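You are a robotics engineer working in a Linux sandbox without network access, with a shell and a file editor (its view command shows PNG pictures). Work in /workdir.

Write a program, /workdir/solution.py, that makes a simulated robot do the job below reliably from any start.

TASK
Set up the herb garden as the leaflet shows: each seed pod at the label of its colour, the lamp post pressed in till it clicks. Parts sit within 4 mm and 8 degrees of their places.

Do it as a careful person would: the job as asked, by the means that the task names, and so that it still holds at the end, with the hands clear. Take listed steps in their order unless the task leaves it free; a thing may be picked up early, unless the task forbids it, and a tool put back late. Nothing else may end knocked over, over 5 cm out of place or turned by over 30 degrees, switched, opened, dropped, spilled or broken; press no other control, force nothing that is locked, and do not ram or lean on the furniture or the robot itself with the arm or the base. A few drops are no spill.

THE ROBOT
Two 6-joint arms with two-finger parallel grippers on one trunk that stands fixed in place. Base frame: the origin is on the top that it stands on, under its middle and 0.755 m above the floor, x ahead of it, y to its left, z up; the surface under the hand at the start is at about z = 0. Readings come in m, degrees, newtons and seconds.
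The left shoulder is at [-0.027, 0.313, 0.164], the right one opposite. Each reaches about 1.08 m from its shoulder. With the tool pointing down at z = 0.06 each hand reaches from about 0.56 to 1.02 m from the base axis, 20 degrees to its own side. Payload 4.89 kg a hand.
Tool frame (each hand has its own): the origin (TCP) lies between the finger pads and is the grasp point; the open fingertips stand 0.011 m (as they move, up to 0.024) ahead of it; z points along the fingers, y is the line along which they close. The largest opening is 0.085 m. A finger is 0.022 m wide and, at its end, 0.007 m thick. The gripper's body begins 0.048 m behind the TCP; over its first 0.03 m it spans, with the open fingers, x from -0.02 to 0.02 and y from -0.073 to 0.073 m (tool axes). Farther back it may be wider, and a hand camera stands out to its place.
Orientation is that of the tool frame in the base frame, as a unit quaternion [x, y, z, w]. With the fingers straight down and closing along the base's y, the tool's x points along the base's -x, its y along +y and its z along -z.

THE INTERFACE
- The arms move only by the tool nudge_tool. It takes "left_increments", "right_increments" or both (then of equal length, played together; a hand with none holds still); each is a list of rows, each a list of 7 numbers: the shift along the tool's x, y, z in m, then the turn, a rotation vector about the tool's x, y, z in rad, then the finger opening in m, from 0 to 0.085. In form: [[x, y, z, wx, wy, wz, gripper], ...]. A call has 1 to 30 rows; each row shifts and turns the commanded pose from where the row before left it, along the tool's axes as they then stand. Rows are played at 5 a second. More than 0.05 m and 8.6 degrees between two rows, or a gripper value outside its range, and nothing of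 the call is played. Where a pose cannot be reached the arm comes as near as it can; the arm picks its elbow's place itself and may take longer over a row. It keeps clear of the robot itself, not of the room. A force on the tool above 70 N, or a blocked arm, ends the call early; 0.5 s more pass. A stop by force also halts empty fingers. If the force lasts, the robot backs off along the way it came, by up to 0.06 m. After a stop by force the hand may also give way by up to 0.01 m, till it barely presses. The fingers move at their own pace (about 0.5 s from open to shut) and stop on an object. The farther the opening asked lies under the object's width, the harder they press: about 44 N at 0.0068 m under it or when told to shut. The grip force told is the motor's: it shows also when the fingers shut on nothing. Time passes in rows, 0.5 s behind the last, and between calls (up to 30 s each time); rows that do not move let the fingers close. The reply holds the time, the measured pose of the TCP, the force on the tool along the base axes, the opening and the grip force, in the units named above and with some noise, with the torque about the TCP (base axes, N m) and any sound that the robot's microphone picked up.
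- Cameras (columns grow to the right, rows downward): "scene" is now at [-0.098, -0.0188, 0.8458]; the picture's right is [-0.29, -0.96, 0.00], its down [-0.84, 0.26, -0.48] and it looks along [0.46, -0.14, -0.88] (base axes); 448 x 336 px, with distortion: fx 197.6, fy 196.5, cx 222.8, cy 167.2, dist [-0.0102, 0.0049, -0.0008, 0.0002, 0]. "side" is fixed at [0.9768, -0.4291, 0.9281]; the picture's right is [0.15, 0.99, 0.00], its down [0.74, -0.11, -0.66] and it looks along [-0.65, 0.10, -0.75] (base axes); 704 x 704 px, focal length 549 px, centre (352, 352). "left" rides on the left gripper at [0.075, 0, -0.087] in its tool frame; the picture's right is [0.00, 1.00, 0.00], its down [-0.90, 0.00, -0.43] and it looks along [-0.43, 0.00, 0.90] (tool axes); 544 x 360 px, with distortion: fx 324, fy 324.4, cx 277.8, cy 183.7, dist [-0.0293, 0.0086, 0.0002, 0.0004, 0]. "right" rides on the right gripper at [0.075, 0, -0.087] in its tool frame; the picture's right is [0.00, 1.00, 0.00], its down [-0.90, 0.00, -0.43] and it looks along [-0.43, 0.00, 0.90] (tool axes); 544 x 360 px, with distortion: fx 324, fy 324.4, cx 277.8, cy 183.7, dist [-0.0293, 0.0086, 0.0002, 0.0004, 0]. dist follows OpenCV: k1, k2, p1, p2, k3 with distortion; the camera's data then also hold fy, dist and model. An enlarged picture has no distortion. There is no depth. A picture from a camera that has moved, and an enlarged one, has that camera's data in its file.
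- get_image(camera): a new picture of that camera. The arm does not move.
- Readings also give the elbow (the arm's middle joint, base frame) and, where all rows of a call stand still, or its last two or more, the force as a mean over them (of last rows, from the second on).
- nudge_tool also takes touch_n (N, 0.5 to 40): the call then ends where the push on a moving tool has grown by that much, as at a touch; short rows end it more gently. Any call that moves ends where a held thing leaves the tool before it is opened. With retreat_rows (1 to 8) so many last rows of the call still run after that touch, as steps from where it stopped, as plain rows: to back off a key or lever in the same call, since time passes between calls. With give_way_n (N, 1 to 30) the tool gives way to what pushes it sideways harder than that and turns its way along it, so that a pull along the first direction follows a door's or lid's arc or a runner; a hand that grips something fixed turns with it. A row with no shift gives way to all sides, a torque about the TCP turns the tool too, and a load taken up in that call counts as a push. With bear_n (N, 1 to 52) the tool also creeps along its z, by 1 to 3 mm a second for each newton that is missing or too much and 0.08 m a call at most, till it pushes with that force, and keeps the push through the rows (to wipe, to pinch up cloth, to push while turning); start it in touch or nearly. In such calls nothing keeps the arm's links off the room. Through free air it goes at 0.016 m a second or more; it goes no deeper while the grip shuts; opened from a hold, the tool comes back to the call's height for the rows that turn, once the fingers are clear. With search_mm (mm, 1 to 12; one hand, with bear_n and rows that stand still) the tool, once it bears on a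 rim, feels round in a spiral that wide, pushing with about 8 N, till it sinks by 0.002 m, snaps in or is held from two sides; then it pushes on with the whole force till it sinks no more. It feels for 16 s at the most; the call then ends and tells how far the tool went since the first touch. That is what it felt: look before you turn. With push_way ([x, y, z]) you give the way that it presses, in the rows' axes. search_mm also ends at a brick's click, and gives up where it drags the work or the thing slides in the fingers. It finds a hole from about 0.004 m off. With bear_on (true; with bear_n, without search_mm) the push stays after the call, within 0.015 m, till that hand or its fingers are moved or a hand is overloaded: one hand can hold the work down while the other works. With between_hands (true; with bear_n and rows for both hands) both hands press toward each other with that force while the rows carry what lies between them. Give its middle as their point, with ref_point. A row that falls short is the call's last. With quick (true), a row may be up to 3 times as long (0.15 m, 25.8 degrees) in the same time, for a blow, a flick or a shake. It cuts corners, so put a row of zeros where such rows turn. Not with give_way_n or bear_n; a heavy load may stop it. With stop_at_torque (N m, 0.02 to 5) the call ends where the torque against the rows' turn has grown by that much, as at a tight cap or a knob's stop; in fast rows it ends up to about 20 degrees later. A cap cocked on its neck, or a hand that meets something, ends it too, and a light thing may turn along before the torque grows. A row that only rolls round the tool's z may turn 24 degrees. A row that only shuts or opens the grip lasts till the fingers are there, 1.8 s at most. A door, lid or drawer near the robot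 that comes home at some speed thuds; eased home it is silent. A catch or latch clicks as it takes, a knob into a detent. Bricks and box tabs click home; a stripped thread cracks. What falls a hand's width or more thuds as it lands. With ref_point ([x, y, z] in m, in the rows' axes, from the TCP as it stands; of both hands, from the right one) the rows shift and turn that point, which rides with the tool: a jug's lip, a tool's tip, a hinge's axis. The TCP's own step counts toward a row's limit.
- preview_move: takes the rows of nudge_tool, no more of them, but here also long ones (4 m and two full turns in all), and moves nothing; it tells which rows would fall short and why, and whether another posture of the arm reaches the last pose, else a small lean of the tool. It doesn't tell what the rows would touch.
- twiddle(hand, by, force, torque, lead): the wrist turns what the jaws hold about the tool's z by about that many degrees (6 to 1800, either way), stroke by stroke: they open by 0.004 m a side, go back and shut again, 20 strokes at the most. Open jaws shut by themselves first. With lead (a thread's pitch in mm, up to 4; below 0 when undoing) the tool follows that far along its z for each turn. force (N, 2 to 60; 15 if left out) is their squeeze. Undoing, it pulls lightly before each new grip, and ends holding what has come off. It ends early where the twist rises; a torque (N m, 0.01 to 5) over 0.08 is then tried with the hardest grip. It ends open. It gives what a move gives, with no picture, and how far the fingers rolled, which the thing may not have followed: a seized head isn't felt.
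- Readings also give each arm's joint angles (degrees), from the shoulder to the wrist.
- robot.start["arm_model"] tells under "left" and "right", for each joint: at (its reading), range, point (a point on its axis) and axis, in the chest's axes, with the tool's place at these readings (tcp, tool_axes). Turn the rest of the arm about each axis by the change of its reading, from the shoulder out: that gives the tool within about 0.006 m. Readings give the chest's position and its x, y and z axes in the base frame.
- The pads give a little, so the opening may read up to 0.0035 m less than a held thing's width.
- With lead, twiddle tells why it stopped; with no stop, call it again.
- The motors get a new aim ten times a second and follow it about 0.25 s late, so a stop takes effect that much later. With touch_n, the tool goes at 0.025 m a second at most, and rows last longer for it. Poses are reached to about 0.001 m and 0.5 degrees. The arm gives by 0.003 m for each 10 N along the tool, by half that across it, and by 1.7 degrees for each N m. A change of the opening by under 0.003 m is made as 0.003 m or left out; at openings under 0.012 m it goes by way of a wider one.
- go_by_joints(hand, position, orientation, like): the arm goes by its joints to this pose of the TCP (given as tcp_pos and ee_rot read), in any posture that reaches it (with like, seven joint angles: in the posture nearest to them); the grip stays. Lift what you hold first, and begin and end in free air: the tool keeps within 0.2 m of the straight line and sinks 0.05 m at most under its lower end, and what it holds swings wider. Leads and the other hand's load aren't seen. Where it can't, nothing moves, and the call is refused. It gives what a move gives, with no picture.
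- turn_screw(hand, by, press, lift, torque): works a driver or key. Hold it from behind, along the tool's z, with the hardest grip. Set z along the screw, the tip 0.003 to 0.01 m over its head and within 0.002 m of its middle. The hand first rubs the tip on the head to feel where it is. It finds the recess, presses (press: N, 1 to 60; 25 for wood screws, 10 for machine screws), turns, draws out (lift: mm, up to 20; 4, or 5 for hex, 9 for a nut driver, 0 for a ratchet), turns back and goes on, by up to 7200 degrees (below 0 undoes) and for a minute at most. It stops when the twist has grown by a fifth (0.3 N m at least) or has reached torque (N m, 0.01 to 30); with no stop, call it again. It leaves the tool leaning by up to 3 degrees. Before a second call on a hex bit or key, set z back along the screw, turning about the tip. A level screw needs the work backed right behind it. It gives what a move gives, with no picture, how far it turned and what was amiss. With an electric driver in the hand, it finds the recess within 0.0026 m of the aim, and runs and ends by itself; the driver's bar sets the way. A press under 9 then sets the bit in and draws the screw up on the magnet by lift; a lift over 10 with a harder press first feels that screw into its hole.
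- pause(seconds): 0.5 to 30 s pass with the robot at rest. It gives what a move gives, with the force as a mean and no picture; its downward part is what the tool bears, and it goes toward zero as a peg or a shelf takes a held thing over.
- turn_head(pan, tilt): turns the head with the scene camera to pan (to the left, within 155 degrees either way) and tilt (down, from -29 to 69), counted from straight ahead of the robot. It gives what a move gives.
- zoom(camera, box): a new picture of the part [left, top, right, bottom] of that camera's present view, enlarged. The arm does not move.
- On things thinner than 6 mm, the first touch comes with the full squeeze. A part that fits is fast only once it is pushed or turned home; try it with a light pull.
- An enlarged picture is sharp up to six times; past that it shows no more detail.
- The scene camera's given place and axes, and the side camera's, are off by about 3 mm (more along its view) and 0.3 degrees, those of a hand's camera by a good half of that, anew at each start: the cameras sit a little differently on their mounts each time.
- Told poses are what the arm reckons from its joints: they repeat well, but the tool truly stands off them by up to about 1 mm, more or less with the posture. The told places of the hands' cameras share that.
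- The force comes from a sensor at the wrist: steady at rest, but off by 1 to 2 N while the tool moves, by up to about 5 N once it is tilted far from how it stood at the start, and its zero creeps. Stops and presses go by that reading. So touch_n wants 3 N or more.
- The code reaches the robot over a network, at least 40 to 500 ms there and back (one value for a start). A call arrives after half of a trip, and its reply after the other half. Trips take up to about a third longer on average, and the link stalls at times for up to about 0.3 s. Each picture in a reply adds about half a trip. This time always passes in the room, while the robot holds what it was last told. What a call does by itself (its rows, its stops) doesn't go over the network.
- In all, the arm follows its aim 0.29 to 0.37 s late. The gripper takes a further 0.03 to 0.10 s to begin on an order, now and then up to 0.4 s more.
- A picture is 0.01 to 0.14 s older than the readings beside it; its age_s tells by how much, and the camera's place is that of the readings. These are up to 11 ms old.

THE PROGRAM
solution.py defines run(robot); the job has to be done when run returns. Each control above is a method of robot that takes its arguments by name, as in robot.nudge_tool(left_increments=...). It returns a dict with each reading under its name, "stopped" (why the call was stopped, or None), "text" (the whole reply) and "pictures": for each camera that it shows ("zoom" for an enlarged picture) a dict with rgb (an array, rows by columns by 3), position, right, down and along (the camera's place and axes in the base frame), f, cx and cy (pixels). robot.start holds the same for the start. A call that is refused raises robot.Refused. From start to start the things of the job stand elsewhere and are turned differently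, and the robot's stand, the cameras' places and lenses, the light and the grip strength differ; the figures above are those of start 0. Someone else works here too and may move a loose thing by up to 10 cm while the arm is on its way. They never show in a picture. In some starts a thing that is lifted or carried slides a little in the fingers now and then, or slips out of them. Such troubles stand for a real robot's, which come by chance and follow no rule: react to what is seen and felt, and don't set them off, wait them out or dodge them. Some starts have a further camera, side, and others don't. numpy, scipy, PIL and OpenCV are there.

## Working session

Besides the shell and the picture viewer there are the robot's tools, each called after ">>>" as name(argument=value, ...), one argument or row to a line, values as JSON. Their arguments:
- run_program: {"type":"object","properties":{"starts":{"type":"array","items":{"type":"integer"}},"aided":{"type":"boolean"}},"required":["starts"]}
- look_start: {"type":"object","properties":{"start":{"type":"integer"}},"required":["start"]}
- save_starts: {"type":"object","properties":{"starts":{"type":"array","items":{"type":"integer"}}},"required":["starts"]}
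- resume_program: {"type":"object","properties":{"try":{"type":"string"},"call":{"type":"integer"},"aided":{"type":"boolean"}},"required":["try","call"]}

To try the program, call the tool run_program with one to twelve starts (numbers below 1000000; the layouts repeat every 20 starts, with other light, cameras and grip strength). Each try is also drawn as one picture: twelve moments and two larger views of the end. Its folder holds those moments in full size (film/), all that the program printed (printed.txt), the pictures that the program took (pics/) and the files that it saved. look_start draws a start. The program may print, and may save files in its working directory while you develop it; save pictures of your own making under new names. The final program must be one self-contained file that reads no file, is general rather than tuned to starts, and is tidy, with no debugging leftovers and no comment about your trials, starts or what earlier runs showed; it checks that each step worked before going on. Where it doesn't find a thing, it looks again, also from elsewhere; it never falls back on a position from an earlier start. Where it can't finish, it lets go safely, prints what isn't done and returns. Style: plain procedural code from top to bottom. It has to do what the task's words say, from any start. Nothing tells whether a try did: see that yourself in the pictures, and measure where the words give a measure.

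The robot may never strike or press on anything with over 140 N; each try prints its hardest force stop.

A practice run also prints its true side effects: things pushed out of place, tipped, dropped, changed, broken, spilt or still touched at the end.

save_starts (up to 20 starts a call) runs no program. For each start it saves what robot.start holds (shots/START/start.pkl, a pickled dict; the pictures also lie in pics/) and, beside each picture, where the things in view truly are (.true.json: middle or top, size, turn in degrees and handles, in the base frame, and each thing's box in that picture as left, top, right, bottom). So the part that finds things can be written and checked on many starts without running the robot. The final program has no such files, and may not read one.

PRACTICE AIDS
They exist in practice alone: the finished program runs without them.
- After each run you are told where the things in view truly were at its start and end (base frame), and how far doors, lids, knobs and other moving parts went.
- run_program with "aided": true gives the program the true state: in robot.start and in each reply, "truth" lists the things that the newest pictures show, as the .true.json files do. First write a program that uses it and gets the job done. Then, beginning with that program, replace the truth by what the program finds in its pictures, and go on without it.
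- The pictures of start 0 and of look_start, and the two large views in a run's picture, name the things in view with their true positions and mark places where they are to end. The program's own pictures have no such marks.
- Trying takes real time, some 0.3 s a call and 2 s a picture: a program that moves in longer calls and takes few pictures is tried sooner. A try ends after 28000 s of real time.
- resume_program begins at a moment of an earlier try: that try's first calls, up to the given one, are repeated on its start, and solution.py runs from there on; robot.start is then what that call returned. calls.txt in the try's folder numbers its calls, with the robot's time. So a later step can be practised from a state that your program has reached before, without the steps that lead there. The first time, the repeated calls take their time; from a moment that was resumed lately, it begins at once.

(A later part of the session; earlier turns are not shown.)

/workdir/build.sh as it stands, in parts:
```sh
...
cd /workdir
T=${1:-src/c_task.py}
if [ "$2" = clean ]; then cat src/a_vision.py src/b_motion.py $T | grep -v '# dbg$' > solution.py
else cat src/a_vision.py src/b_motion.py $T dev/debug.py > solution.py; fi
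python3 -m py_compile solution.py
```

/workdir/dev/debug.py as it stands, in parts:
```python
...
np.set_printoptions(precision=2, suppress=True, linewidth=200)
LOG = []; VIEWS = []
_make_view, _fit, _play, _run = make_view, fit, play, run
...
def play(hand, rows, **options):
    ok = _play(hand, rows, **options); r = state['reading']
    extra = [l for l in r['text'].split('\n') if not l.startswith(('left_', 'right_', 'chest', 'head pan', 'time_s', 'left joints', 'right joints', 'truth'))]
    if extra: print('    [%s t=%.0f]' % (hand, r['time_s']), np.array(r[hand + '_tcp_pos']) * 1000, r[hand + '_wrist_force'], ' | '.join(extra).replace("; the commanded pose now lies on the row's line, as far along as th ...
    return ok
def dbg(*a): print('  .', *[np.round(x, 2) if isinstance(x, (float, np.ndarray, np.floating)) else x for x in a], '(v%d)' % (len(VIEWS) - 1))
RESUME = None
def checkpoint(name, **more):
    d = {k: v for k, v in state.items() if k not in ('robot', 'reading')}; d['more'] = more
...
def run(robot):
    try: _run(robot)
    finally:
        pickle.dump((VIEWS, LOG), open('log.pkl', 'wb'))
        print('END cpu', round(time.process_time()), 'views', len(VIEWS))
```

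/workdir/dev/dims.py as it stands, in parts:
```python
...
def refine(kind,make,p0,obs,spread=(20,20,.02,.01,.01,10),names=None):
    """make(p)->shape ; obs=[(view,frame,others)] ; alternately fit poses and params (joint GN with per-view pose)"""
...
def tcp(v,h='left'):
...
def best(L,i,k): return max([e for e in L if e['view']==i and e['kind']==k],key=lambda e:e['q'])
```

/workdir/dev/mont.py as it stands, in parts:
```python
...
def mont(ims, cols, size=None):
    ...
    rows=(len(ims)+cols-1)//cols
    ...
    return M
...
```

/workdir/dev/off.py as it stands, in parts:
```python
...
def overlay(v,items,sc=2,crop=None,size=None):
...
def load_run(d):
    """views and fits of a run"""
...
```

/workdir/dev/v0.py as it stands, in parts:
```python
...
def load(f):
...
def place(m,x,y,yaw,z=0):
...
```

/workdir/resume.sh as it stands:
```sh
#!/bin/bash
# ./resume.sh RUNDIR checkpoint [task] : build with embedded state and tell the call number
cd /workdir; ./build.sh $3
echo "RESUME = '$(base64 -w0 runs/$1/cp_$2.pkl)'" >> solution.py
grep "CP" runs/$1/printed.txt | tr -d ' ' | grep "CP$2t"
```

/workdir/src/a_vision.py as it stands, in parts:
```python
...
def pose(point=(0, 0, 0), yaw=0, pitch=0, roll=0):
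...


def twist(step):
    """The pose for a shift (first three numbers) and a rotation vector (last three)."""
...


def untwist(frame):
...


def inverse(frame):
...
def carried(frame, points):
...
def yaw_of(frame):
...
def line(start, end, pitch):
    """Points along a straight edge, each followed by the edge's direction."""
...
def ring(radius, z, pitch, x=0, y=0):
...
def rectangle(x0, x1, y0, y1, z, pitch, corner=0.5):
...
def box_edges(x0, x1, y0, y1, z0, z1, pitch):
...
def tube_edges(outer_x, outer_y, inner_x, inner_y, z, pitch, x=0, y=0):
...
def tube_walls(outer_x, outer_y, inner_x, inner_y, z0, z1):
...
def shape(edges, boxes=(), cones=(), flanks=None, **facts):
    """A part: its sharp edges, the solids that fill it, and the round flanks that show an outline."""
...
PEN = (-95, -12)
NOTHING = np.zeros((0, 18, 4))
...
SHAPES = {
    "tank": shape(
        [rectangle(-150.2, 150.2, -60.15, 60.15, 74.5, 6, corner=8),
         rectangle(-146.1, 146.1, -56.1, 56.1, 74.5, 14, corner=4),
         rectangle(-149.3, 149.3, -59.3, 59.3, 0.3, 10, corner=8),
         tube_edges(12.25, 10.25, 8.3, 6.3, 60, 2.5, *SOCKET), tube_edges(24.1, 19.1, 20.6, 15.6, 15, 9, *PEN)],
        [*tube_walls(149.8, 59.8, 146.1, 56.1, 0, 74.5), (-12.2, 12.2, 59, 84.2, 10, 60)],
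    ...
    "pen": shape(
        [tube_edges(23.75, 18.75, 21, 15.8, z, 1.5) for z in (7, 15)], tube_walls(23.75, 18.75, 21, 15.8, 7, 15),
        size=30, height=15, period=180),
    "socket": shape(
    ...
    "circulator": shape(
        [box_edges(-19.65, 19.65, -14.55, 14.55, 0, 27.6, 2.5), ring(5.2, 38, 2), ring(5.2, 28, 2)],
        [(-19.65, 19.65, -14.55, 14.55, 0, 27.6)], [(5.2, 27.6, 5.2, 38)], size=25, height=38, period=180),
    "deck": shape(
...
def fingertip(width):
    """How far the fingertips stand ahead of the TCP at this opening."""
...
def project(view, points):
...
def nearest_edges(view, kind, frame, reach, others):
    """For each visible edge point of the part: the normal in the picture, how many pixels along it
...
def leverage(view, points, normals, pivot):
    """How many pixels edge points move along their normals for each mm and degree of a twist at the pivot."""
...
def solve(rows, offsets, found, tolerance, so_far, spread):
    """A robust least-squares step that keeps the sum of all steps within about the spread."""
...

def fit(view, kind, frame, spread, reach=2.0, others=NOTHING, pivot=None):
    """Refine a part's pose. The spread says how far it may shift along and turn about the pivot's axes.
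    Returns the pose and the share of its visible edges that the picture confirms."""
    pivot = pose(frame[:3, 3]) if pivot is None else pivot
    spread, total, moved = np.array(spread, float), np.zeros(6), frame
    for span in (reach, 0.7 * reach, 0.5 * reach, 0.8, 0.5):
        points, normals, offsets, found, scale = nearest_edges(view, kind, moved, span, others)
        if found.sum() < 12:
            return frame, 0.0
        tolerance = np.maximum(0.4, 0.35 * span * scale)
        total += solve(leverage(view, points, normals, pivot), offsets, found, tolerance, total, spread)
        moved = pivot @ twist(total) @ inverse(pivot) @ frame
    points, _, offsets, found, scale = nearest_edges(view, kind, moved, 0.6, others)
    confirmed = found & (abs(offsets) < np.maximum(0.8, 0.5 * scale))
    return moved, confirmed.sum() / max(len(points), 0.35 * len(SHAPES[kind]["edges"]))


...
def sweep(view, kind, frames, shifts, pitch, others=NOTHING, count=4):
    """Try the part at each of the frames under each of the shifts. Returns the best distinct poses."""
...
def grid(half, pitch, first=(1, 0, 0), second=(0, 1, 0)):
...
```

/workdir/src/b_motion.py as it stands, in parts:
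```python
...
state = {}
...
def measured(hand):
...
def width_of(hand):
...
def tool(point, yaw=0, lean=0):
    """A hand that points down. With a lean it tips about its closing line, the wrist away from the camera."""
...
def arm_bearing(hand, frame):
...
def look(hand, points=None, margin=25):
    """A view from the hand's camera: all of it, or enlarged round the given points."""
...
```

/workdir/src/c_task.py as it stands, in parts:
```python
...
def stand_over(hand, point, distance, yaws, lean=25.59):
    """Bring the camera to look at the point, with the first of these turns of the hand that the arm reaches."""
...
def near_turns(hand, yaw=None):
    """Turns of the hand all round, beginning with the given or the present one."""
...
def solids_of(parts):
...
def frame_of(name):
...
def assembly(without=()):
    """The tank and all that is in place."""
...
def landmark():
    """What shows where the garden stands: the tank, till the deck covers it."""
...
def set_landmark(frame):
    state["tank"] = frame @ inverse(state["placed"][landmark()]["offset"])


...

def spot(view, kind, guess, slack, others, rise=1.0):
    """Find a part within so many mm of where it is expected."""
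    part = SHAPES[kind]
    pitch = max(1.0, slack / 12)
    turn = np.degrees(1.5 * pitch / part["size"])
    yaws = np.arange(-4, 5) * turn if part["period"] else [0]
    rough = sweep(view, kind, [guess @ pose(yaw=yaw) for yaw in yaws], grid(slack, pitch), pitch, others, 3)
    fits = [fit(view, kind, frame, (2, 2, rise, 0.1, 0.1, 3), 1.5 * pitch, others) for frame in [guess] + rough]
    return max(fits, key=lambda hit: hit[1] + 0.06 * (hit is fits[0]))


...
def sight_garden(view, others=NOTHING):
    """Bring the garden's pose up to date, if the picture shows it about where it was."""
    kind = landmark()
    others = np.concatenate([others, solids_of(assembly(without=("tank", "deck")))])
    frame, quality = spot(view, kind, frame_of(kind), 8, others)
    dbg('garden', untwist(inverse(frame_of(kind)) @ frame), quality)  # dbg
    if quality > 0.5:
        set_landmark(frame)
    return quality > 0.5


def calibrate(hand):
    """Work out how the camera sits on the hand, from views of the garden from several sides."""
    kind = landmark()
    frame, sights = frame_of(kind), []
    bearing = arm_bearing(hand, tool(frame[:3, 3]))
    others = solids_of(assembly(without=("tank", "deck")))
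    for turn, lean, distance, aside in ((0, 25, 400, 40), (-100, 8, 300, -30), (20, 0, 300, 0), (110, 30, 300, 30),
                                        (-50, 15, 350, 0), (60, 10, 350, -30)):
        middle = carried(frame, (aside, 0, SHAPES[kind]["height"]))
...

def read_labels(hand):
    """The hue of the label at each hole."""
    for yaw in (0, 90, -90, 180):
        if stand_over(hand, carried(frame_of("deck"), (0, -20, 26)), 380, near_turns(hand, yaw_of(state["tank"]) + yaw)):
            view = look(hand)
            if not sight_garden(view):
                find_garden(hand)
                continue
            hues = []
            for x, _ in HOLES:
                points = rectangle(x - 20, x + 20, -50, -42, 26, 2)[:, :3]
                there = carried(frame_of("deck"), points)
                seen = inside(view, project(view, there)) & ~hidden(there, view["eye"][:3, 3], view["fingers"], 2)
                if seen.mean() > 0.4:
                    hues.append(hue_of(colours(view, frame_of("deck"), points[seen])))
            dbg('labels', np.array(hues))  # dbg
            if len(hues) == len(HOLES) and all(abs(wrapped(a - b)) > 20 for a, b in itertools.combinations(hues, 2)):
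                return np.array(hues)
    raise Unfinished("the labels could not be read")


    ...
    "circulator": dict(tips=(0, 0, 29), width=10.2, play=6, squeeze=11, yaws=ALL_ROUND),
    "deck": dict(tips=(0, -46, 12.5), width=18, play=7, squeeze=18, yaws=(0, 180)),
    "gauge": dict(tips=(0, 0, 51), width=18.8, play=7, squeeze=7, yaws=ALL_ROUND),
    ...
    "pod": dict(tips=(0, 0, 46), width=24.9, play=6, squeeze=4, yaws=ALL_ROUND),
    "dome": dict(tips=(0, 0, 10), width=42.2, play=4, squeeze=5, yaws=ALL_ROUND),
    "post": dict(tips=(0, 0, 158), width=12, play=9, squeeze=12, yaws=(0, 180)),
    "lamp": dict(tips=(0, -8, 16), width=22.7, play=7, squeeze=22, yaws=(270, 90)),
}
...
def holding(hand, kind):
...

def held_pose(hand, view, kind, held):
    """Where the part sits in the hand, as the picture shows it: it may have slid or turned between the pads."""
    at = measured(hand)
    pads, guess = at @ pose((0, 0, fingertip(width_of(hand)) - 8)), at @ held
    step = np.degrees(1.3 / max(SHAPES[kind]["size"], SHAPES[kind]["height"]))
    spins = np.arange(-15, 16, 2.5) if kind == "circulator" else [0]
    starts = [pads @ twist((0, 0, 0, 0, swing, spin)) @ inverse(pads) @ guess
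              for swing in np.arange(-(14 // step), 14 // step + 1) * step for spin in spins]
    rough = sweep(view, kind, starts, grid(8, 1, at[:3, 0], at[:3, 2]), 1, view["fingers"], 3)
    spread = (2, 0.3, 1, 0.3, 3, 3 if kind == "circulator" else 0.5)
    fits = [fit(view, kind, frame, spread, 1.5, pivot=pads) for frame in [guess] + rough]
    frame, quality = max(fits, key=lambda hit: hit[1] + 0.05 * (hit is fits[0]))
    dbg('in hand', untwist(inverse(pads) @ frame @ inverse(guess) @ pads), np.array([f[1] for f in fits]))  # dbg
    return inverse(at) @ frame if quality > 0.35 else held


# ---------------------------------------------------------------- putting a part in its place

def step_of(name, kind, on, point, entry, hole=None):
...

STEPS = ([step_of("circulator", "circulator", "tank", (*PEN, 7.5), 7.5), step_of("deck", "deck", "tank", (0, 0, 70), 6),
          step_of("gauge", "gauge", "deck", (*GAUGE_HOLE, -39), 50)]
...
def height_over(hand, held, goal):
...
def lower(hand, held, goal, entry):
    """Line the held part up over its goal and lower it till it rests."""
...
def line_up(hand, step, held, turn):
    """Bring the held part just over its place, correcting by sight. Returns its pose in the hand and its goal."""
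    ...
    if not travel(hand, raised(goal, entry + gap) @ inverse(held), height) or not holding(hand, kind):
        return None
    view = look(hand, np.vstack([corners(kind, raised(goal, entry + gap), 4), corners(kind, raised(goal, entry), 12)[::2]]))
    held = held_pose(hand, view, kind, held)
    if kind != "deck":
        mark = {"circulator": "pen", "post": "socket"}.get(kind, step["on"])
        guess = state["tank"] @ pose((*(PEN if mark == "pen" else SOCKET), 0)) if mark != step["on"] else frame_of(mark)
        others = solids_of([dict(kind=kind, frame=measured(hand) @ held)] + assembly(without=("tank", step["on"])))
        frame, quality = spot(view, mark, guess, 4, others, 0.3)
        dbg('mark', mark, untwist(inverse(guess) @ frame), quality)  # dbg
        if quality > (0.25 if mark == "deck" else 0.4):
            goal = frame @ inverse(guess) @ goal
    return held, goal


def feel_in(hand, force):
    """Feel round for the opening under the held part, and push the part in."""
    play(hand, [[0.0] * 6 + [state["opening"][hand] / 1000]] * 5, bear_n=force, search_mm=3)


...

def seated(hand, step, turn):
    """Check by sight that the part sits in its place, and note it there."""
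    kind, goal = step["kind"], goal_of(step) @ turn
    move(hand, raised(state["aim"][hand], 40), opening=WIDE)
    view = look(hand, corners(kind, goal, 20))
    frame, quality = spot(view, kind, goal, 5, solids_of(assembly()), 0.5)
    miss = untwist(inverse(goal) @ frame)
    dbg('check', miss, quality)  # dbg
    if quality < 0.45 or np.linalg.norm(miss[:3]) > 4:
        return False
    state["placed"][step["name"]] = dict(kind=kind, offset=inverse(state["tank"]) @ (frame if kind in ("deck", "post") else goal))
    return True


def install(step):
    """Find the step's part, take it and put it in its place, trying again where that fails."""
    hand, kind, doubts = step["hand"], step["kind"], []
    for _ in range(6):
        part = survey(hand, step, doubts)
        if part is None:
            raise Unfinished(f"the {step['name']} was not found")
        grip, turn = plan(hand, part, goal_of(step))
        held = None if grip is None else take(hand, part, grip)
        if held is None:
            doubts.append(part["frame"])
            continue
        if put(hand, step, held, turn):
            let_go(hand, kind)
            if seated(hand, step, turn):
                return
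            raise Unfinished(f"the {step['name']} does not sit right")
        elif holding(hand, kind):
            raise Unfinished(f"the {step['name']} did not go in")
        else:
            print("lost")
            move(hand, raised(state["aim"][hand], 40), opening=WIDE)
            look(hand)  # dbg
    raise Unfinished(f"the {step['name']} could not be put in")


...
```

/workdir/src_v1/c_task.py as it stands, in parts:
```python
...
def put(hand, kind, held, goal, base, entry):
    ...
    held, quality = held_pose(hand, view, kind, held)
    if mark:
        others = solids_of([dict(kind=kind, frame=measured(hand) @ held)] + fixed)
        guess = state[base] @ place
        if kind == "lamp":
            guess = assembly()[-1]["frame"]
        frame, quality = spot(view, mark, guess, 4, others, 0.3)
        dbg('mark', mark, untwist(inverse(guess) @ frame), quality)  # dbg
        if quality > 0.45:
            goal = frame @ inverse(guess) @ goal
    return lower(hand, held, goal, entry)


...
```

```bash
cd /workdir && cat > dev/t13.py <<'E'
from dims import *
for run,i0,i1 in (('014_start0',11,17),('014_start3',14,20),('014_start6',15,20)):
    view,V,L=load_run(run); print(run)
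    T=[e for e in L if e['view']==i0 and e['kind']=='deck'][-1]['result']
    e=[e for e in L if e['view']==i0+1 and e['kind']=='deck'][0]; held0=inverse(tcp(view(i0+1)))@e['guess']; held=held0
    for i in range(i0+1,i1+1):
        v=view(i); state['reading']=v['reading']; _d=dbg; dbg=lambda *a:0
        held=held_pose('left',v,'deck',held); held=held_pose('left',v,'deck',held); dbg=_d
        P=pose((0,0,16)); print('  t %.1f'%v['reading']['time_s'],untwist(inverse(P)@held@inverse(held0)@P),v['reading']['left_width'],v['reading']['left_grip_force'])
E
python3 dev/t13.py; sed -n 44,56p runs/014_start3/calls.txt
```

```text
014_start0
  . in hand [-0.57  0.52 -0.11  0.04  0.25  0.01] [0.87 0.87 0.87 0.87]
  . in hand [ 0.03  0.12 -0.01  0.07  0.04 -0.04] [0.86 0.86 0.86 0.86]
  t 91.6 [-0.54  0.64 -0.12  0.11  0.29 -0.02] 0.0179 43.9
  . in hand [ 0.64  0.35  0.04 -0.14 -0.31  0.05] [0.85 0.85 0.85 0.85]
  . in hand [ 0.02  0.06 -0.04  0.   -0.   -0.03] [0.85 0.85 0.85 0.85]
  t 95.9 [ 0.13  1.05 -0.13 -0.03 -0.02 -0.01] 0.0179 43.4
  . in hand [ 0.14 -0.    0.03  0.13  0.03 -0.04] [0.87 0.87 0.87 0.87]
  . in hand [-0.    0.01  0.02  0.03  0.   -0.  ] [0.87 0.87 0.87 0.87]
  t 100.1 [ 0.26  1.07 -0.07  0.14  0.01 -0.04] 0.0179 43.5
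  . in hand [-0.57  0.05 -0.17  0.02  0.05  0.02] [0.87 0.87 0.87 0.87]
  . in hand [-0.    0.01  0.    0.01  0.   -0.  ] [0.87 0.87 0.87 0.87]
  t 104.9 [-0.31  1.13 -0.24  0.17  0.06 -0.03] 0.0179 43.2
  . in hand [ 0.37  0.05  0.19 -0.02 -0.02 -0.18] [0.87 0.87 0.87 0.87]
  . in hand [ 0.01  0.01 -0.    0.   -0.01 -0.01] [0.87 0.87 0.87 0.87]
  t 109.7 [ 0.07  1.19 -0.05  0.16  0.04 -0.22] 0.0179 43.3
  . in hand [-0.19  0.2  -0.09 -0.09 -0.09  0.  ] [0.87 0.87 0.87 0.87]
  . in hand [ 0.01  0.02 -0.02 -0.01 -0.   -0.01] [0.87 0.87 0.87 0.87]
  t 114.3 [-0.11  1.41 -0.16  0.06 -0.05 -0.23] 0.0179 43.6
014_start3
  . in hand [ 0.98  0.05  4.45 -0.4   0.01 -0.15] [0.73 0.78 0.78 0.78]
  . in hand [-0.   -0.03  0.11 -0.26  0.25 -0.08] [0.81 0.8  0.8  0.8 ]
  t 119.1 [ 0.99  0.03  4.56 -0.66  0.27 -0.23] 0.018 34.7
  . in hand [-0.31  0.66 -0.07 -0.14 -0.2   0.03] [0.86 0.86 0.86 0.86]
  . in hand [ 0.03  0.13 -0.05  0.05  0.02 -0.05] [0.86 0.86 0.86 0.86]
  t 123.7 [ 0.71  0.83  4.44 -0.76  0.08 -0.25] 0.018 34.6
  . in hand [-0.24 -0.12 -0.09 -0.02 -0.03 -0.06] [0.83 0.83 0.83 0.83]
  . in hand [ 0.   -0.02 -0.01 -0.02 -0.01  0.  ] [0.83 0.83 0.83 0.83]
  t 128.3 [ 0.46  0.69  4.34 -0.8   0.04 -0.31] 0.018 35.2
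  . in hand [-0.19  0.07  0.15  0.02  0.15  0.01] [0.85 0.86 0.86 0.87]
  . in hand [ 0.    0.02  0.02  0.02  0.01 -0.01] [0.85 0.85 0.85 0.85]
  t 133.4 [ 0.29  0.78  4.51 -0.76  0.19 -0.31] 0.018 35.0
  . in hand [ 0.18 -0.16  0.1  -0.05 -0.03 -0.11] [0.85 0.85 0.85 0.85]
  . in hand [-0.02 -0.04 -0.01 -0.03  0.01  0.02] [0.85 0.85 0.85 0.85]
  t 138.3 [ 0.45  0.58  4.59 -0.84  0.18 -0.4 ] 0.018 34.9
  . in hand [ 0.24  0.2   0.19 -0.08  0.15  0.07] [0.85 0.85 0.85 0.85]
  . in hand [ 0.    0.02 -0.01  0.01  0.   -0.01] [0.85 0.85 0.85 0.85]
  t 143.5 [ 0.7   0.8   4.77 -0.92  0.33 -0.33] 0.018 34.0
014_start6
  . in hand [ 0.84  0.87  5.83 -0.46  0.28  0.16] [0.15 0.82 0.82 0.82]
  . in hand [ 0.11  0.16 -0.29 -0.07 -0.01 -0.06] [0.83 0.83 0.82 0.82]
  t 108.0 [ 0.95  1.03  5.54 -0.53  0.27  0.1 ] 0.0179 29.9
  . in hand [-0.72  0.69 -0.49 -0.07 -0.17  0.14] [0.87 0.87 0.87 0.87]
  . in hand [ 0.05  0.15 -0.06  0.06  0.03 -0.05] [0.87 0.87 0.87 0.87]
  t 114.2 [ 0.26  1.88  4.99 -0.55  0.12  0.19] 0.0179 29.5
  . in hand [ 0.29 -0.15  0.33  0.04  0.03 -0.17] [0.85 0.85 0.85 0.85]
  . in hand [-0.01 -0.03  0.03 -0.   -0.01  0.01] [0.84 0.84 0.85 0.84]
  t 118.1 [ 0.55  1.69  5.35 -0.51  0.14  0.02] 0.0179 29.2
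  . in hand [ -8.13  -0.12  -5.87  -0.05 -13.57  -0.22] [0.11 0.16 0.19 0.16]
  . in hand [ -8.13  -0.12  -5.87  -0.05 -13.57  -0.22] [0.11 0.16 0.19 0.16]
  t 124.6 [ 0.55  1.69  5.35 -0.51  0.14  0.02] 0.0 21.4
  . in hand [-2.77 -0.02 -8.61  0.01 12.31 -0.41] [0.12 0.12 0.12 0.24]
  . in hand [-2.77 -0.02 -8.61  0.01 12.31 -0.41] [0.12 0.12 0.12 0.24]
  t 129.4 [ 0.55  1.69  5.35 -0.51  0.14  0.02] 0.0 21.7
44 76.9 s preview_move
45 81.6 s nudge_tool
46 81.8 s zoom
47 83.3 s nudge_tool
48 85.4 s nudge_tool
49 87.1 s nudge_tool
50 88.8 s nudge_tool
51 89.6 s nudge_tool
52 91.1 s nudge_tool
53 91.3 s zoom
54 91.7 s preview_move
55 96.4 s nudge_tool
56 96.8 s zoom
```

View /workdir/runs/014_start6/film.png

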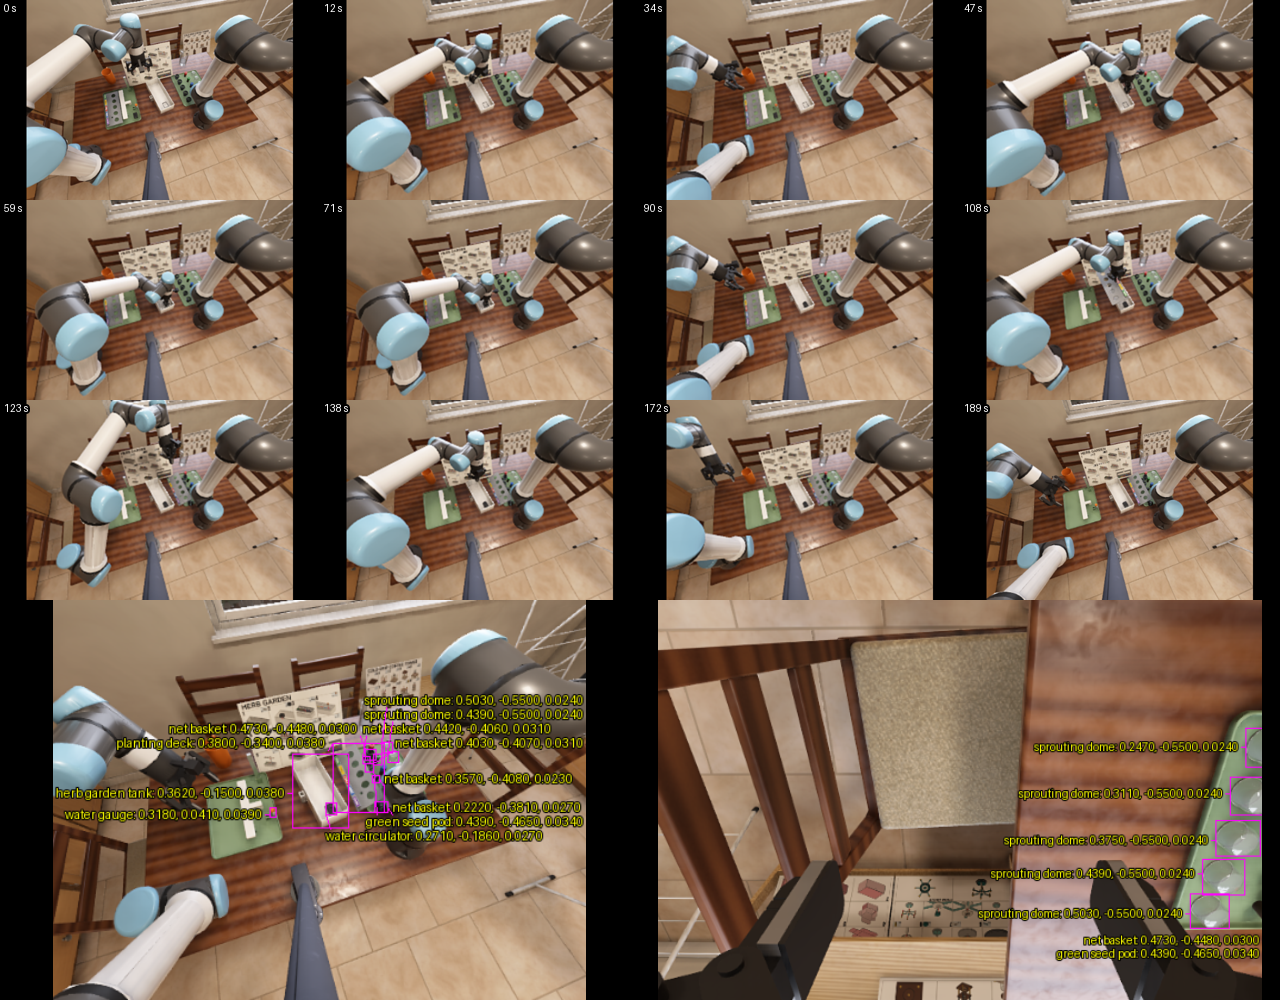

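```bash
cd /workdir && python3 - <<'E'
p='src/c_task.py'; s=open(p).read()
a=s.index('def calibrate(hand):'); b=s.index('def read_labels')
s=s[:a]+'''def adjust(sights, frame):
    """The camera's pose on its mount and the thing's pose that agree best with several sights of that thing,
    and how many pixels its edges then miss by."""
    spread, total = np.array([2, 2, 2, 0.25, 0.25, 0.25, 20, 20, 0.1, 0.05, 0.05, 10]), np.zeros(12)
    pivot, moved = pose(frame[:3, 3]), frame
    for tolerance in (5, 2, 1, 0.5, 0.3):
        rows, offsets = [], []
        for view, model, normals, seen in sights:
            view["eye"], points = view["told"] @ twist(total[:6]), carried(moved, model)
            rows.append(np.c_[-leverage(view, points, normals, view["eye"]), leverage(view, points, normals, pivot)])
            offsets.append(seen - (project(view, points) * normals).sum(1))
        offsets = np.concatenate(offsets)
        total += solve(np.vstack(rows), offsets, np.ones(len(offsets)), tolerance, total, spread)
        moved = pivot @ twist(total[6:]) @ inverse(pivot) @ frame
    return twist(total[:6]), moved, np.median(abs(offsets))


def sight_of(view, kind, frame, others):
    """The edge points of a thing that a picture shows, with their normals and places in it, or None."""
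    frame = spot(view, kind, frame, 8, others, 3)[0]
    frame, quality = fit(view, kind, frame, (5, 5, 5, 0.5, 0.5, 2), 1.0, others)
    if quality < 0.55:
        return None
    points, normals, offsets, found, _ = nearest_edges(view, kind, frame, 0.7, others)
    seen = (project(view, points) * normals).sum(1) + offsets
    return view, carried(inverse(frame), points[found]), normals[found], seen[found]


def calibrate(hand):
    """Work out how the camera sits on the hand, from views of the garden from several sides."""
    kind = landmark()
    frame, sights = frame_of(kind), []
    bearing = arm_bearing(hand, tool(frame[:3, 3]))
    for turn, lean, distance, aside in ((0, 25, 400, 40), (-100, 8, 300, -30), (20, 0, 300, 0), (110, 30, 300, 30),
                                        (-50, 15, 350, 0), (60, 10, 350, -30)):
        middle = carried(frame, (aside, 0, SHAPES[kind]["height"]))
        if len(sights) < 4 and stand_over(hand, middle, distance, near_turns(hand, bearing + turn), lean):
            sight = sight_of(look(hand), kind, frame, solids_of(assembly(without=("tank", "deck"))))
            sights += [sight] if sight else []
    if len(sights) < 3:
        return False
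    mount, frame, miss = adjust(sights, frame)
    dbg('cal', hand, untwist(mount), untwist(inverse(frame_of(kind)) @ frame), miss, len(sights))  # dbg
    if miss < 0.5:
        state["mount"][hand] = mount
        set_landmark(frame)
    return miss < 0.5


'''+s[b:]
s=s.replace('''    state["tank"] = frame @ inverse(state["placed"][landmark()]["offset"])
''','''    tank = frame @ inverse(state["placed"][landmark()]["offset"])
    state["tank"] = pose((*tank[:2, 3], 0), yaw_of(tank))
''')
open(p,'w').write(s)
E
cat > dev/t14.py <<'E'
from dims import *
obsP=[];obsC=[];obsT=[];held=[]
for run in ('014_start0','014_start1','014_start3','014_start6'):
    view,V,L=load_run(run)
    g=[e for e in L if e['view']==7 and e['kind']=='tank'][0]['guess']; g=pose((*g[:2,3],0),yaw_of(g))
    S=[sight_of(view(i),'tank',g,NOTHING) for i in (1,2,3,4)]
    mount,g2,miss=adjust(S,g); print(run,untwist(mount),untwist(inverse(g)@g2),miss); g=g2
    def vv(i): v=view(i); v['eye']=v['told']@mount; return v
    G=g@pose((*PEN,0)); ts=solids_of([dict(kind='tank',frame=g)])
    obsP+=[(vv(i),G,ts) for i in (1,2,3,4)]
    T=[e for e in L if e['view']==6 and e['kind']=='circulator'][-1]['result']; obsC.append((vv(6),T,NOTHING))
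    k={'0':9,'3':9,'6':13}.get(run[-1])
    if k: T=best(L,k,'circulator')['result'].copy(); T[2,3]=8; obsC.append((vv(k),T,np.concatenate([ts,solids_of([dict(kind='pen',frame=G)])])))
    for i in range(7,15,2):
        if run[-1]=='1' or i==7 or run[-1]=='6' and i<12:
            c=best(L,i,'circulator')['result']; v=vv(i); c=pose(c[:3,3],yaw_of(c)); c[2,3]=tcp(v)[2,3]-53.45; held.append((v,c,NOTHING))
            v=vv(i+1); c=best(L,i+1,'circulator')['result']; obsP.append((v,G,np.concatenate([ts,solids_of([dict(kind='circulator',frame=c)])])))
            c=pose(c[:3,3],yaw_of(c)); c[2,3]=tcp(v)[2,3]-53.45; held.append((v,c,NOTHING))
def mk(p): return shape([tube_edges(p[0],p[1],p[2],p[3],z,1.5) for z in p[4:6]],tube_walls(*p),size=30,height=15,period=180)
fr=refine('pen',mk,[23.75,18.75,21,15.8,8,16],obsP,spread=(.05,.05,.01,.01,.01,.02))
print(np.array([untwist(inverse(o[1])@f)[[0,1,5]] for o,f in zip(obsP,fr)]).T)
def mk(p): return shape([rectangle(-p[0],p[0],-p[1],p[1],p[2],2.5),rectangle(-p[3],p[3],-p[4],p[4],p[5],2.5)]+[line((x,y,0),(x,y,27),2.5) for x in (-p[6],p[6]) for y in (-p[7],p[7])]+[ring(p[8],p[9],2),ring(5,28,2)],
   [(-19.65,19.65,-14.55,14.55,0.3,27.6)],[(5,27.6,5,37)],size=25,height=38,period=180)
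fr=refine('circulator',mk,[19.65,14.55,.3,19.65,14.55,27.6,19.7,14.7,5,37.5],obsC+held)
for o,f in zip(obsC+held,fr):
    g,q=fit(o[0],'circulator',f,(5,5,5,.1,.1,1),1,o[2]); print('free z %.2f q %.2f'%((g-f)[2,3],q),untwist(inverse(pose(tcp(o[0])[:3,3],yaw_of(f)))@f)[:3])
cv2.imwrite('/workdir/tmp/a.png',mont([overlay(o[0],[('circulator',f,'',o[2])],sc=2.6,crop=30) for o,f in [list(zip(obsC+held,fr))[k] for k in (0,1,8,10)]],4))
E
python3 dev/t14.py
```

```text
014_start0 [-1.05 -0.95 -0.21 -0.13 -0.17  0.04] [ 0.03 -0.03  0.04 -0.   -0.01 -0.03] 0.2497771843355423
014_start1 [ 0.56 -2.66 -0.36 -0.36 -0.36 -0.24] [ 0.01 -0.08  0.06  0.    0.01  0.01] 0.26647110834666776
014_start3 [ 1.63 -0.57  2.41 -0.25 -0.09  0.03] [ 0.25 -0.15  0.03 -0.01 -0.01 -0.14] 0.2136011565318654
014_start6 [ 3.   -0.02 -0.49  0.09 -0.13 -0.  ] [-0.02 -0.02  0.01  0.01 -0.01  0.01] 0.17404209068646992
pen params [23.75 19.07 21.   15.45  7.75 15.74] +- [0.01 0.01 0.01 0.01 0.04 0.04] q [0.65 0.49 0.44 0.72 0.69 0.7  0.81 0.62 0.81 0.66 0.46 0.66 0.52 0.72 0.54 0.56 0.81 0.68 0.76 0.72 0.55 0.79 0.64 0.69 0.54]
[[ 0.11 -0.08  0.04  0.15  0.07  0.08 -0.09  0.01  0.01  0.29  0.05  0.29  0.03  0.1   0.06  0.07 -0.07 -0.03  0.12 -0.01 -0.04 -0.01 -0.22 -0.19 -0.1 ]
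 [ 0.07  0.07 -0.    0.17 -0.53  0.18  0.09 -0.28  0.12  0.14 -0.28 -0.15 -0.41  0.04 -0.    0.02  0.07 -0.34  0.09  0.29 -0.13  0.25  0.15  0.3   0.15]
 [ 0.    0.   -0.    0.   -0.    0.   -0.    0.    0.   -0.   -0.   -0.01 -0.   -0.   -0.    0.    0.   -0.    0.    0.   -0.    0.   -0.   -0.01  0.  ]]
circulator params [20.02 15.13  1.38 19.8  14.58 27.56 20.17 12.85  5.01 36.61] +- [0.05 0.09 0.25 0.02 0.01 0.08 0.03 0.09 0.02 0.08] q [0.94 0.75 0.95 0.95 0.82 0.94 0.91 0.78 0.82 0.68 0.71 0.76 0.7  0.72 0.8  0.65 0.74 0.85 0.86 0.79 0.83 0.83 0.76 0.83 0.74]
free z -0.42 q 0.94 [  0.02  -1.28 -92.99]
free z 0.13 q 0.75 [   0.32   -0.76 -133.2 ]
free z -0.02 q 0.94 [ -0.29  -0.87 -92.95]
free z 0.22 q 0.95 [  0.81  -1.46 -92.35]
free z 0.11 q 0.83 [  -0.3     1.06 -132.7 ]
free z 0.38 q 0.94 [  0.34  -0.74 -92.52]
free z 0.27 q 0.91 [   0.26   -0.05 -132.7 ]
free z -0.73 q 0.81 [ -0.11  -0.42 -53.45]
free z -0.40 q 0.82 [  0.22  -0.68 -53.46]
free z -0.44 q 0.69 [ -0.87  -1.57 -53.45]
free z -0.87 q 0.80 [ -0.93  -0.12 -53.45]
free z -0.06 q 0.73 [ -0.42   0.39 -53.45]
free z -0.66 q 0.77 [ -1.01   0.1  -53.45]
free z -0.18 q 0.71 [ -0.94   0.36 -53.45]
free z -1.10 q 0.81 [ -1.13  -0.07 -53.45]
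free z -1.09 q 0.71 [ -0.57   0.19 -53.45]
free z -0.73 q 0.79 [ -1.11   0.25 -53.45]
free z 0.07 q 0.83 [  0.28  -0.27 -53.45]
free z -0.04 q 0.86 [  0.16   0.25 -53.45]
free z 0.37 q 0.81 [  0.37   0.58 -53.45]
free z -0.14 q 0.82 [  0.28   0.23 -53.45]
free z 0.34 q 0.83 [  0.07  -0.44 -53.45]
free z -0.32 q 0.83 [  0.3    0.6  -53.45]
free z 0.76 q 0.83 [ -0.21  -0.17 -53.45]
free z 0.43 q 0.78 [ -0.16  -0.14 -53.45]
```

View /workdir/tmp/a.png

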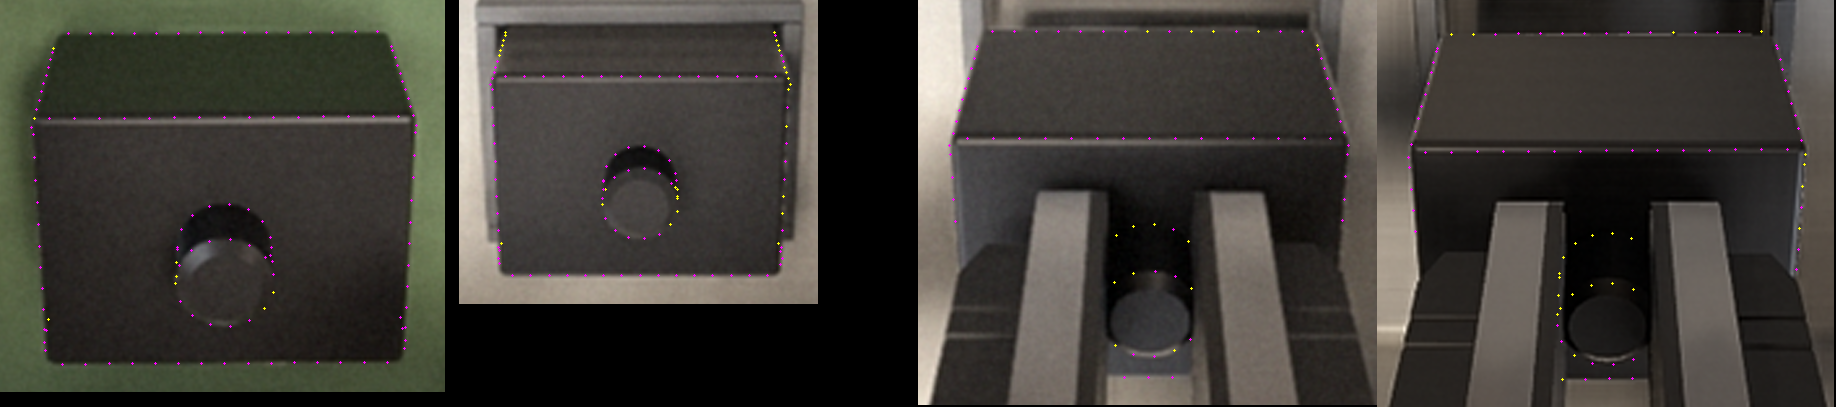

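```bash
cd /workdir && python3 - <<'E'
p='src/a_vision.py'; s=open(p).read()
s=s.replace('''[tube_edges(23.75, 18.75, 21, 15.8, z, 1.5) for z in (7, 15)], tube_walls(23.75, 18.75, 21, 15.8, 7, 15),
        size=30, height=15''','''[tube_edges(23.8, 19, 20.9, 15.6, z, 1.5) for z in (7.8, 15.8)], tube_walls(23.8, 19, 20.9, 15.6, 7.8, 15.8),
        size=30, height=16''')
s=s.replace("tube_edges(24.1, 19.1, 20.6, 15.6, 15, 9, *PEN)","tube_edges(24.1, 19.1, 20.6, 15.6, 15.8, 9, *PEN)")
s=s.replace('''        [box_edges(-19.65, 19.65, -14.55, 14.55, 0, 27.6, 2.5), ring(5.2, 38, 2), ring(5.2, 28, 2)],
        [(-19.65, 19.65, -14.55, 14.55, 0, 27.6)], [(5.2, 27.6, 5.2, 38)], size=25''','''        [rectangle(-20, 20, -15, 15, 1.2, 2.5, corner=1), rectangle(-19.75, 19.75, -14.6, 14.6, 27.6, 2.5, corner=1),
         ring(5, 36.8, 2), ring(5, 28, 2)]
        + [line((x, y, 1), (x, y, 27), 2.5) for x in (-19.65, 19.65) for y in (-14.65, 14.65)],
        [(-19.7, 19.7, -14.7, 14.7, 1, 27.6)], [(5, 27.6, 5, 37)], size=25''')
open(p,'w').write(s)
E
cat > dev/t15.py <<'E'
from dims import *
ims=[]
for run,i in (('014_start0',12),('014_start6',16)):
    view,V,L=load_run(run); v=view(i); e=best(L,i,'tank')
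    ims.append(overlay(v,[('tank',e['result'],'',e['others']),('deck',best(L,i,'deck')['result'])],sc=1.4))
cv2.imwrite('/workdir/tmp/a.png',mont(ims,2))
E
python3 dev/t15.py
```

```text
(no output)
```

View /workdir/tmp/a.png

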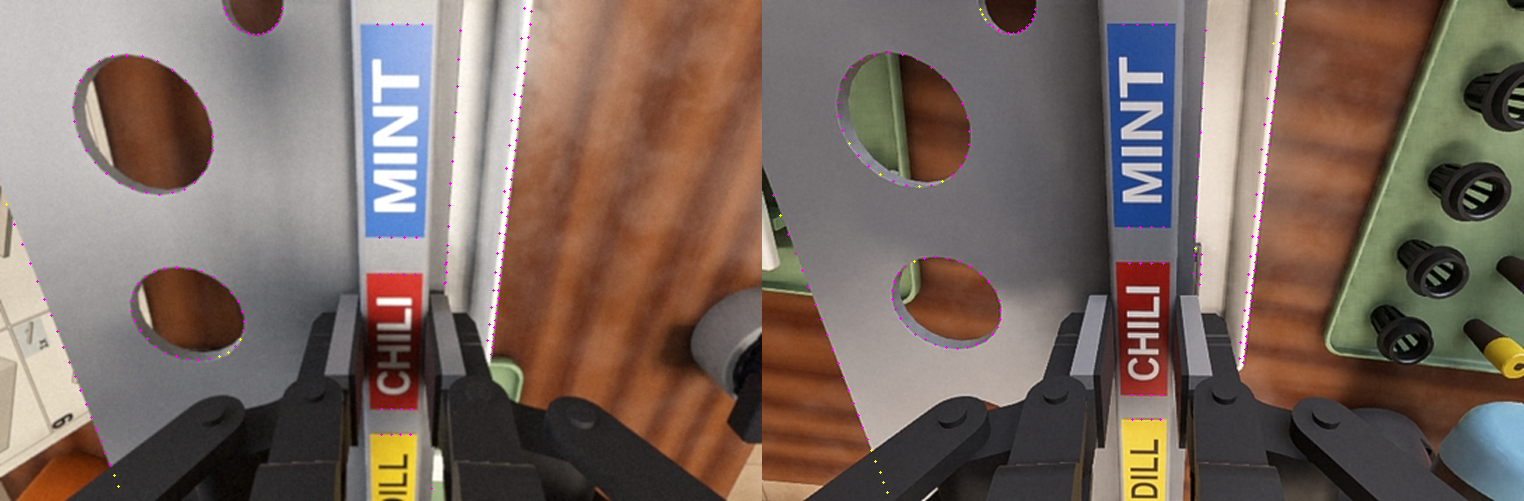

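```bash
cd /workdir && python3 - <<'E'
import pickle
V,L=pickle.load(open('runs/014_start6/log.pkl','rb')); print(list(V[20]['reading'].keys()))
p='src/a_vision.py'; s=open(p).read()
s=s.replace('def fit(view, kind, frame, spread, reach=2.0, others=NOTHING, pivot=None):','def fit(view, kind, frame, spread, reach=2.0, others=NOTHING, pivot=None, least=0.35):')
s=s.replace('''    Returns the pose and the share of its visible edges that the picture confirms."""''','''    Returns the pose and the share of its visible edges (or of the least share that has to show) that is confirmed."""''')
s=s.replace('max(len(points), 0.35 * len(SHAPES[kind]["edges"]))','max(len(points), least * len(SHAPES[kind]["edges"]))')
open(p,'w').write(s)

p='dev/debug.py'; s=open(p).read()
s=s.replace('''def fit(view, kind, frame, spread, reach=2.0, others=NOTHING, pivot=None):
    r = _fit(view, kind, frame, spread, reach, others, pivot)''','''def fit(view, kind, frame, spread, reach=2.0, others=NOTHING, pivot=None, least=0.35):
    r = _fit(view, kind, frame, spread, reach, others, pivot, least)''')
s=s.replace('''LOG = []; VIEWS = []''','''LOG = []; VIEWS = []; LINES = []; _print = print
def print(*a): LINES.append(' '.join(map(str, a)))''')
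s=s.replace('''        print('END cpu', round(time.process_time()), 'views', len(VIEWS))''','''        open('log.txt', 'w').write('\\n'.join(LINES) + '\\n'); _print(LINES[-1][:90], '| cpu', round(time.process_time()), 'views', len(VIEWS))''')
s=s.replace("'(v%d)' % (len(VIEWS) - 1))","'(v%d t%.0f)' % (len(VIEWS) - 1, state['reading']['time_s']))")
open(p,'w').write(s)

p='src/c_task.py'; s=open(p).read()
s=s.replace('''def spot(view, kind, guess, slack, others, rise=1.0):''','''def spot(view, kind, guess, slack, others, rise=1.0, least=0.35):''')
s=s.replace('''    fits = [fit(view, kind, frame, (2, 2, rise, 0.1, 0.1, 3), 1.5 * pitch, others) for frame in [guess] + rough]''','''    fits = [fit(view, kind, frame, (2, 2, rise, 0.1, 0.1, 3), 1.5 * pitch, others, least=least)
            for frame in [guess] + rough]''')
s=s.replace('''    frame, quality = spot(view, kind, frame_of(kind), 8, others)
''','''    frame, quality = spot(view, kind, frame_of(kind), 8, others, 0.1, 0.15)
''')
a=s.index('def held_pose'); b=s.index('# ---------------------------------------------------------------- putting a part')
s=s[:a]+'''def held_pose(hand, view, kind, held):
    """Where the part sits in the hand, as the picture shows it: it may have slid or turned between the pads."""
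    at = measured(hand)
    pads, guess = at @ pose((0, 0, fingertip(width_of(hand)) - 8)), at @ held
    spin = 3 if kind == "circulator" else 0.4
    frame, quality = fit(view, kind, guess, (0.7, 0.4, 0.25, 0.2, 0.3, spin), 1.5, pivot=pads)
    step = np.degrees(1.3 / max(SHAPES[kind]["size"], SHAPES[kind]["height"]))
    starts = [pads @ twist((0, 0, 0, 0, swing, turn)) @ inverse(pads) @ guess
              for swing in np.arange(-(14 // step), 14 // step + 1) * step
              for turn in (np.arange(-15, 16, 2.5) if kind == "circulator" else [0])]
    rough = sweep(view, kind, starts, grid(12, 1, at[:3, 0], at[:3, 2]), 1, view["fingers"], 3)
    slid, better = max((fit(view, kind, start, (2, 0.4, 1, 0.5, 2, spin), 1.5, pivot=pads) for start in [guess] + rough),
                       key=lambda hit: hit[1])
    dbg('in hand', untwist(inverse(pads) @ frame @ inverse(guess) @ pads), quality, *(['SLID', untwist(inverse(pads) @ slid @ inverse(guess) @ pads)] if better > quality + 0.1 else []), better)  # dbg
    return inverse(at) @ (slid if better > max(quality + 0.1, 0.4) else frame)


'''+s[b:]
s=s.replace('''        frame, quality = spot(view, mark, guess, 4, others, 0.3)
''','''        if mark in ("pen", "deck"):
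            frame, quality = fit(view, mark, guess, (1, 1, 0.1, 0.05, 0.05, 0.2), 1.2, others, least=0.1)
        else:
            frame, quality = spot(view, mark, guess, 4, others, 0.1, 0.15)
''')
s=s.replace('''        if quality > (0.25 if mark == "deck" else 0.4):''','''        if quality > 0.45:''')
a=s.index('def feel_in'); b=s.index('def seated')
s=s[:a]+'''def bear(hand, force, **options):
    """Push along the fingers with this force. Returns whether a click was heard."""
    play(hand, [[0.0] * 6 + [state["opening"][hand] / 1000]] * 8, bear_n=force, **options)
    return "click" in state["reading"]["text"]


def put(hand, step, held, turn):
    """Put the held part in its place. Returns whether it is seated."""
    kind, entry = step["kind"], step["entry"]
    for _ in range(4):
        lined_up = line_up(hand, step, held, turn)
        if lined_up is None:
            return False
        held, goal = lined_up
        if kind in ("post", "lamp"): checkpoint('over' + kind, held=held, goal=goal)  # dbg
        lower(hand, held, goal, entry)
        if not holding(hand, kind):
            return False
        if kind in ("circulator", "gauge", "post", "lamp") and abs(height_over(hand, held, goal) - entry) < 3:
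            bear(hand, 9, search_mm=3)
            dbg('  felt', untwist(inverse(goal) @ measured(hand) @ held), state['reading'][hand + '_wrist_force'])  # dbg
        if kind == "post" and height_over(hand, held, goal) < entry - 3:
            for force in (15, 25, 35, 48):
                clicked = bear(hand, force)
                dbg('  press', force, untwist(inverse(goal) @ measured(hand) @ held), state['reading'][hand + '_wrist_force'])  # dbg
                if clicked:
                    return True
            return False
        if height_over(hand, held, goal) < (1.6 if kind == "deck" else 3):
            return True
    return False


'''+s[b:]
s=s.replace('(*PEN, 7.5), 7.5)','(*PEN, 8), 7.8)')
s=s.replace('''"dome": dict(tips=(0, 0, 10)''','''"dome": dict(tips=(0, 0, 4)''').replace('''"post": dict(tips=(0, 0, 158)''','''"post": dict(tips=(0, 0, 150)''').replace('''"lamp": dict(tips=(0, -8, 16)''','''"lamp": dict(tips=(0, -6, 8)''').replace('tips=(0, -46, 12.5)','tips=(0, -46, 12)')
s=s.replace('''            print("lost")
''','''            dbg('LOST')  # dbg
''')
open(p,'w').write(s)
E
sed -i 's/printed.txt/log.txt/' resume.sh; ./build.sh
```

```text
['stopped', 'time_s', 'left_tcp_pos', 'left_ee_rot', 'left_wrist_force', 'left_moment', 'left_width', 'left_grip_force', 'left_joint angles', 'left_elbow', 'right_tcp_pos', 'right_ee_rot', 'right_wrist_force', 'right_moment', 'right_width', 'right_grip_force', 'right_joint angles', 'right_elbow', "left joints allow a turn about the tool's z of", 'chest position', 'chest axes', 'head pan, tilt']
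```

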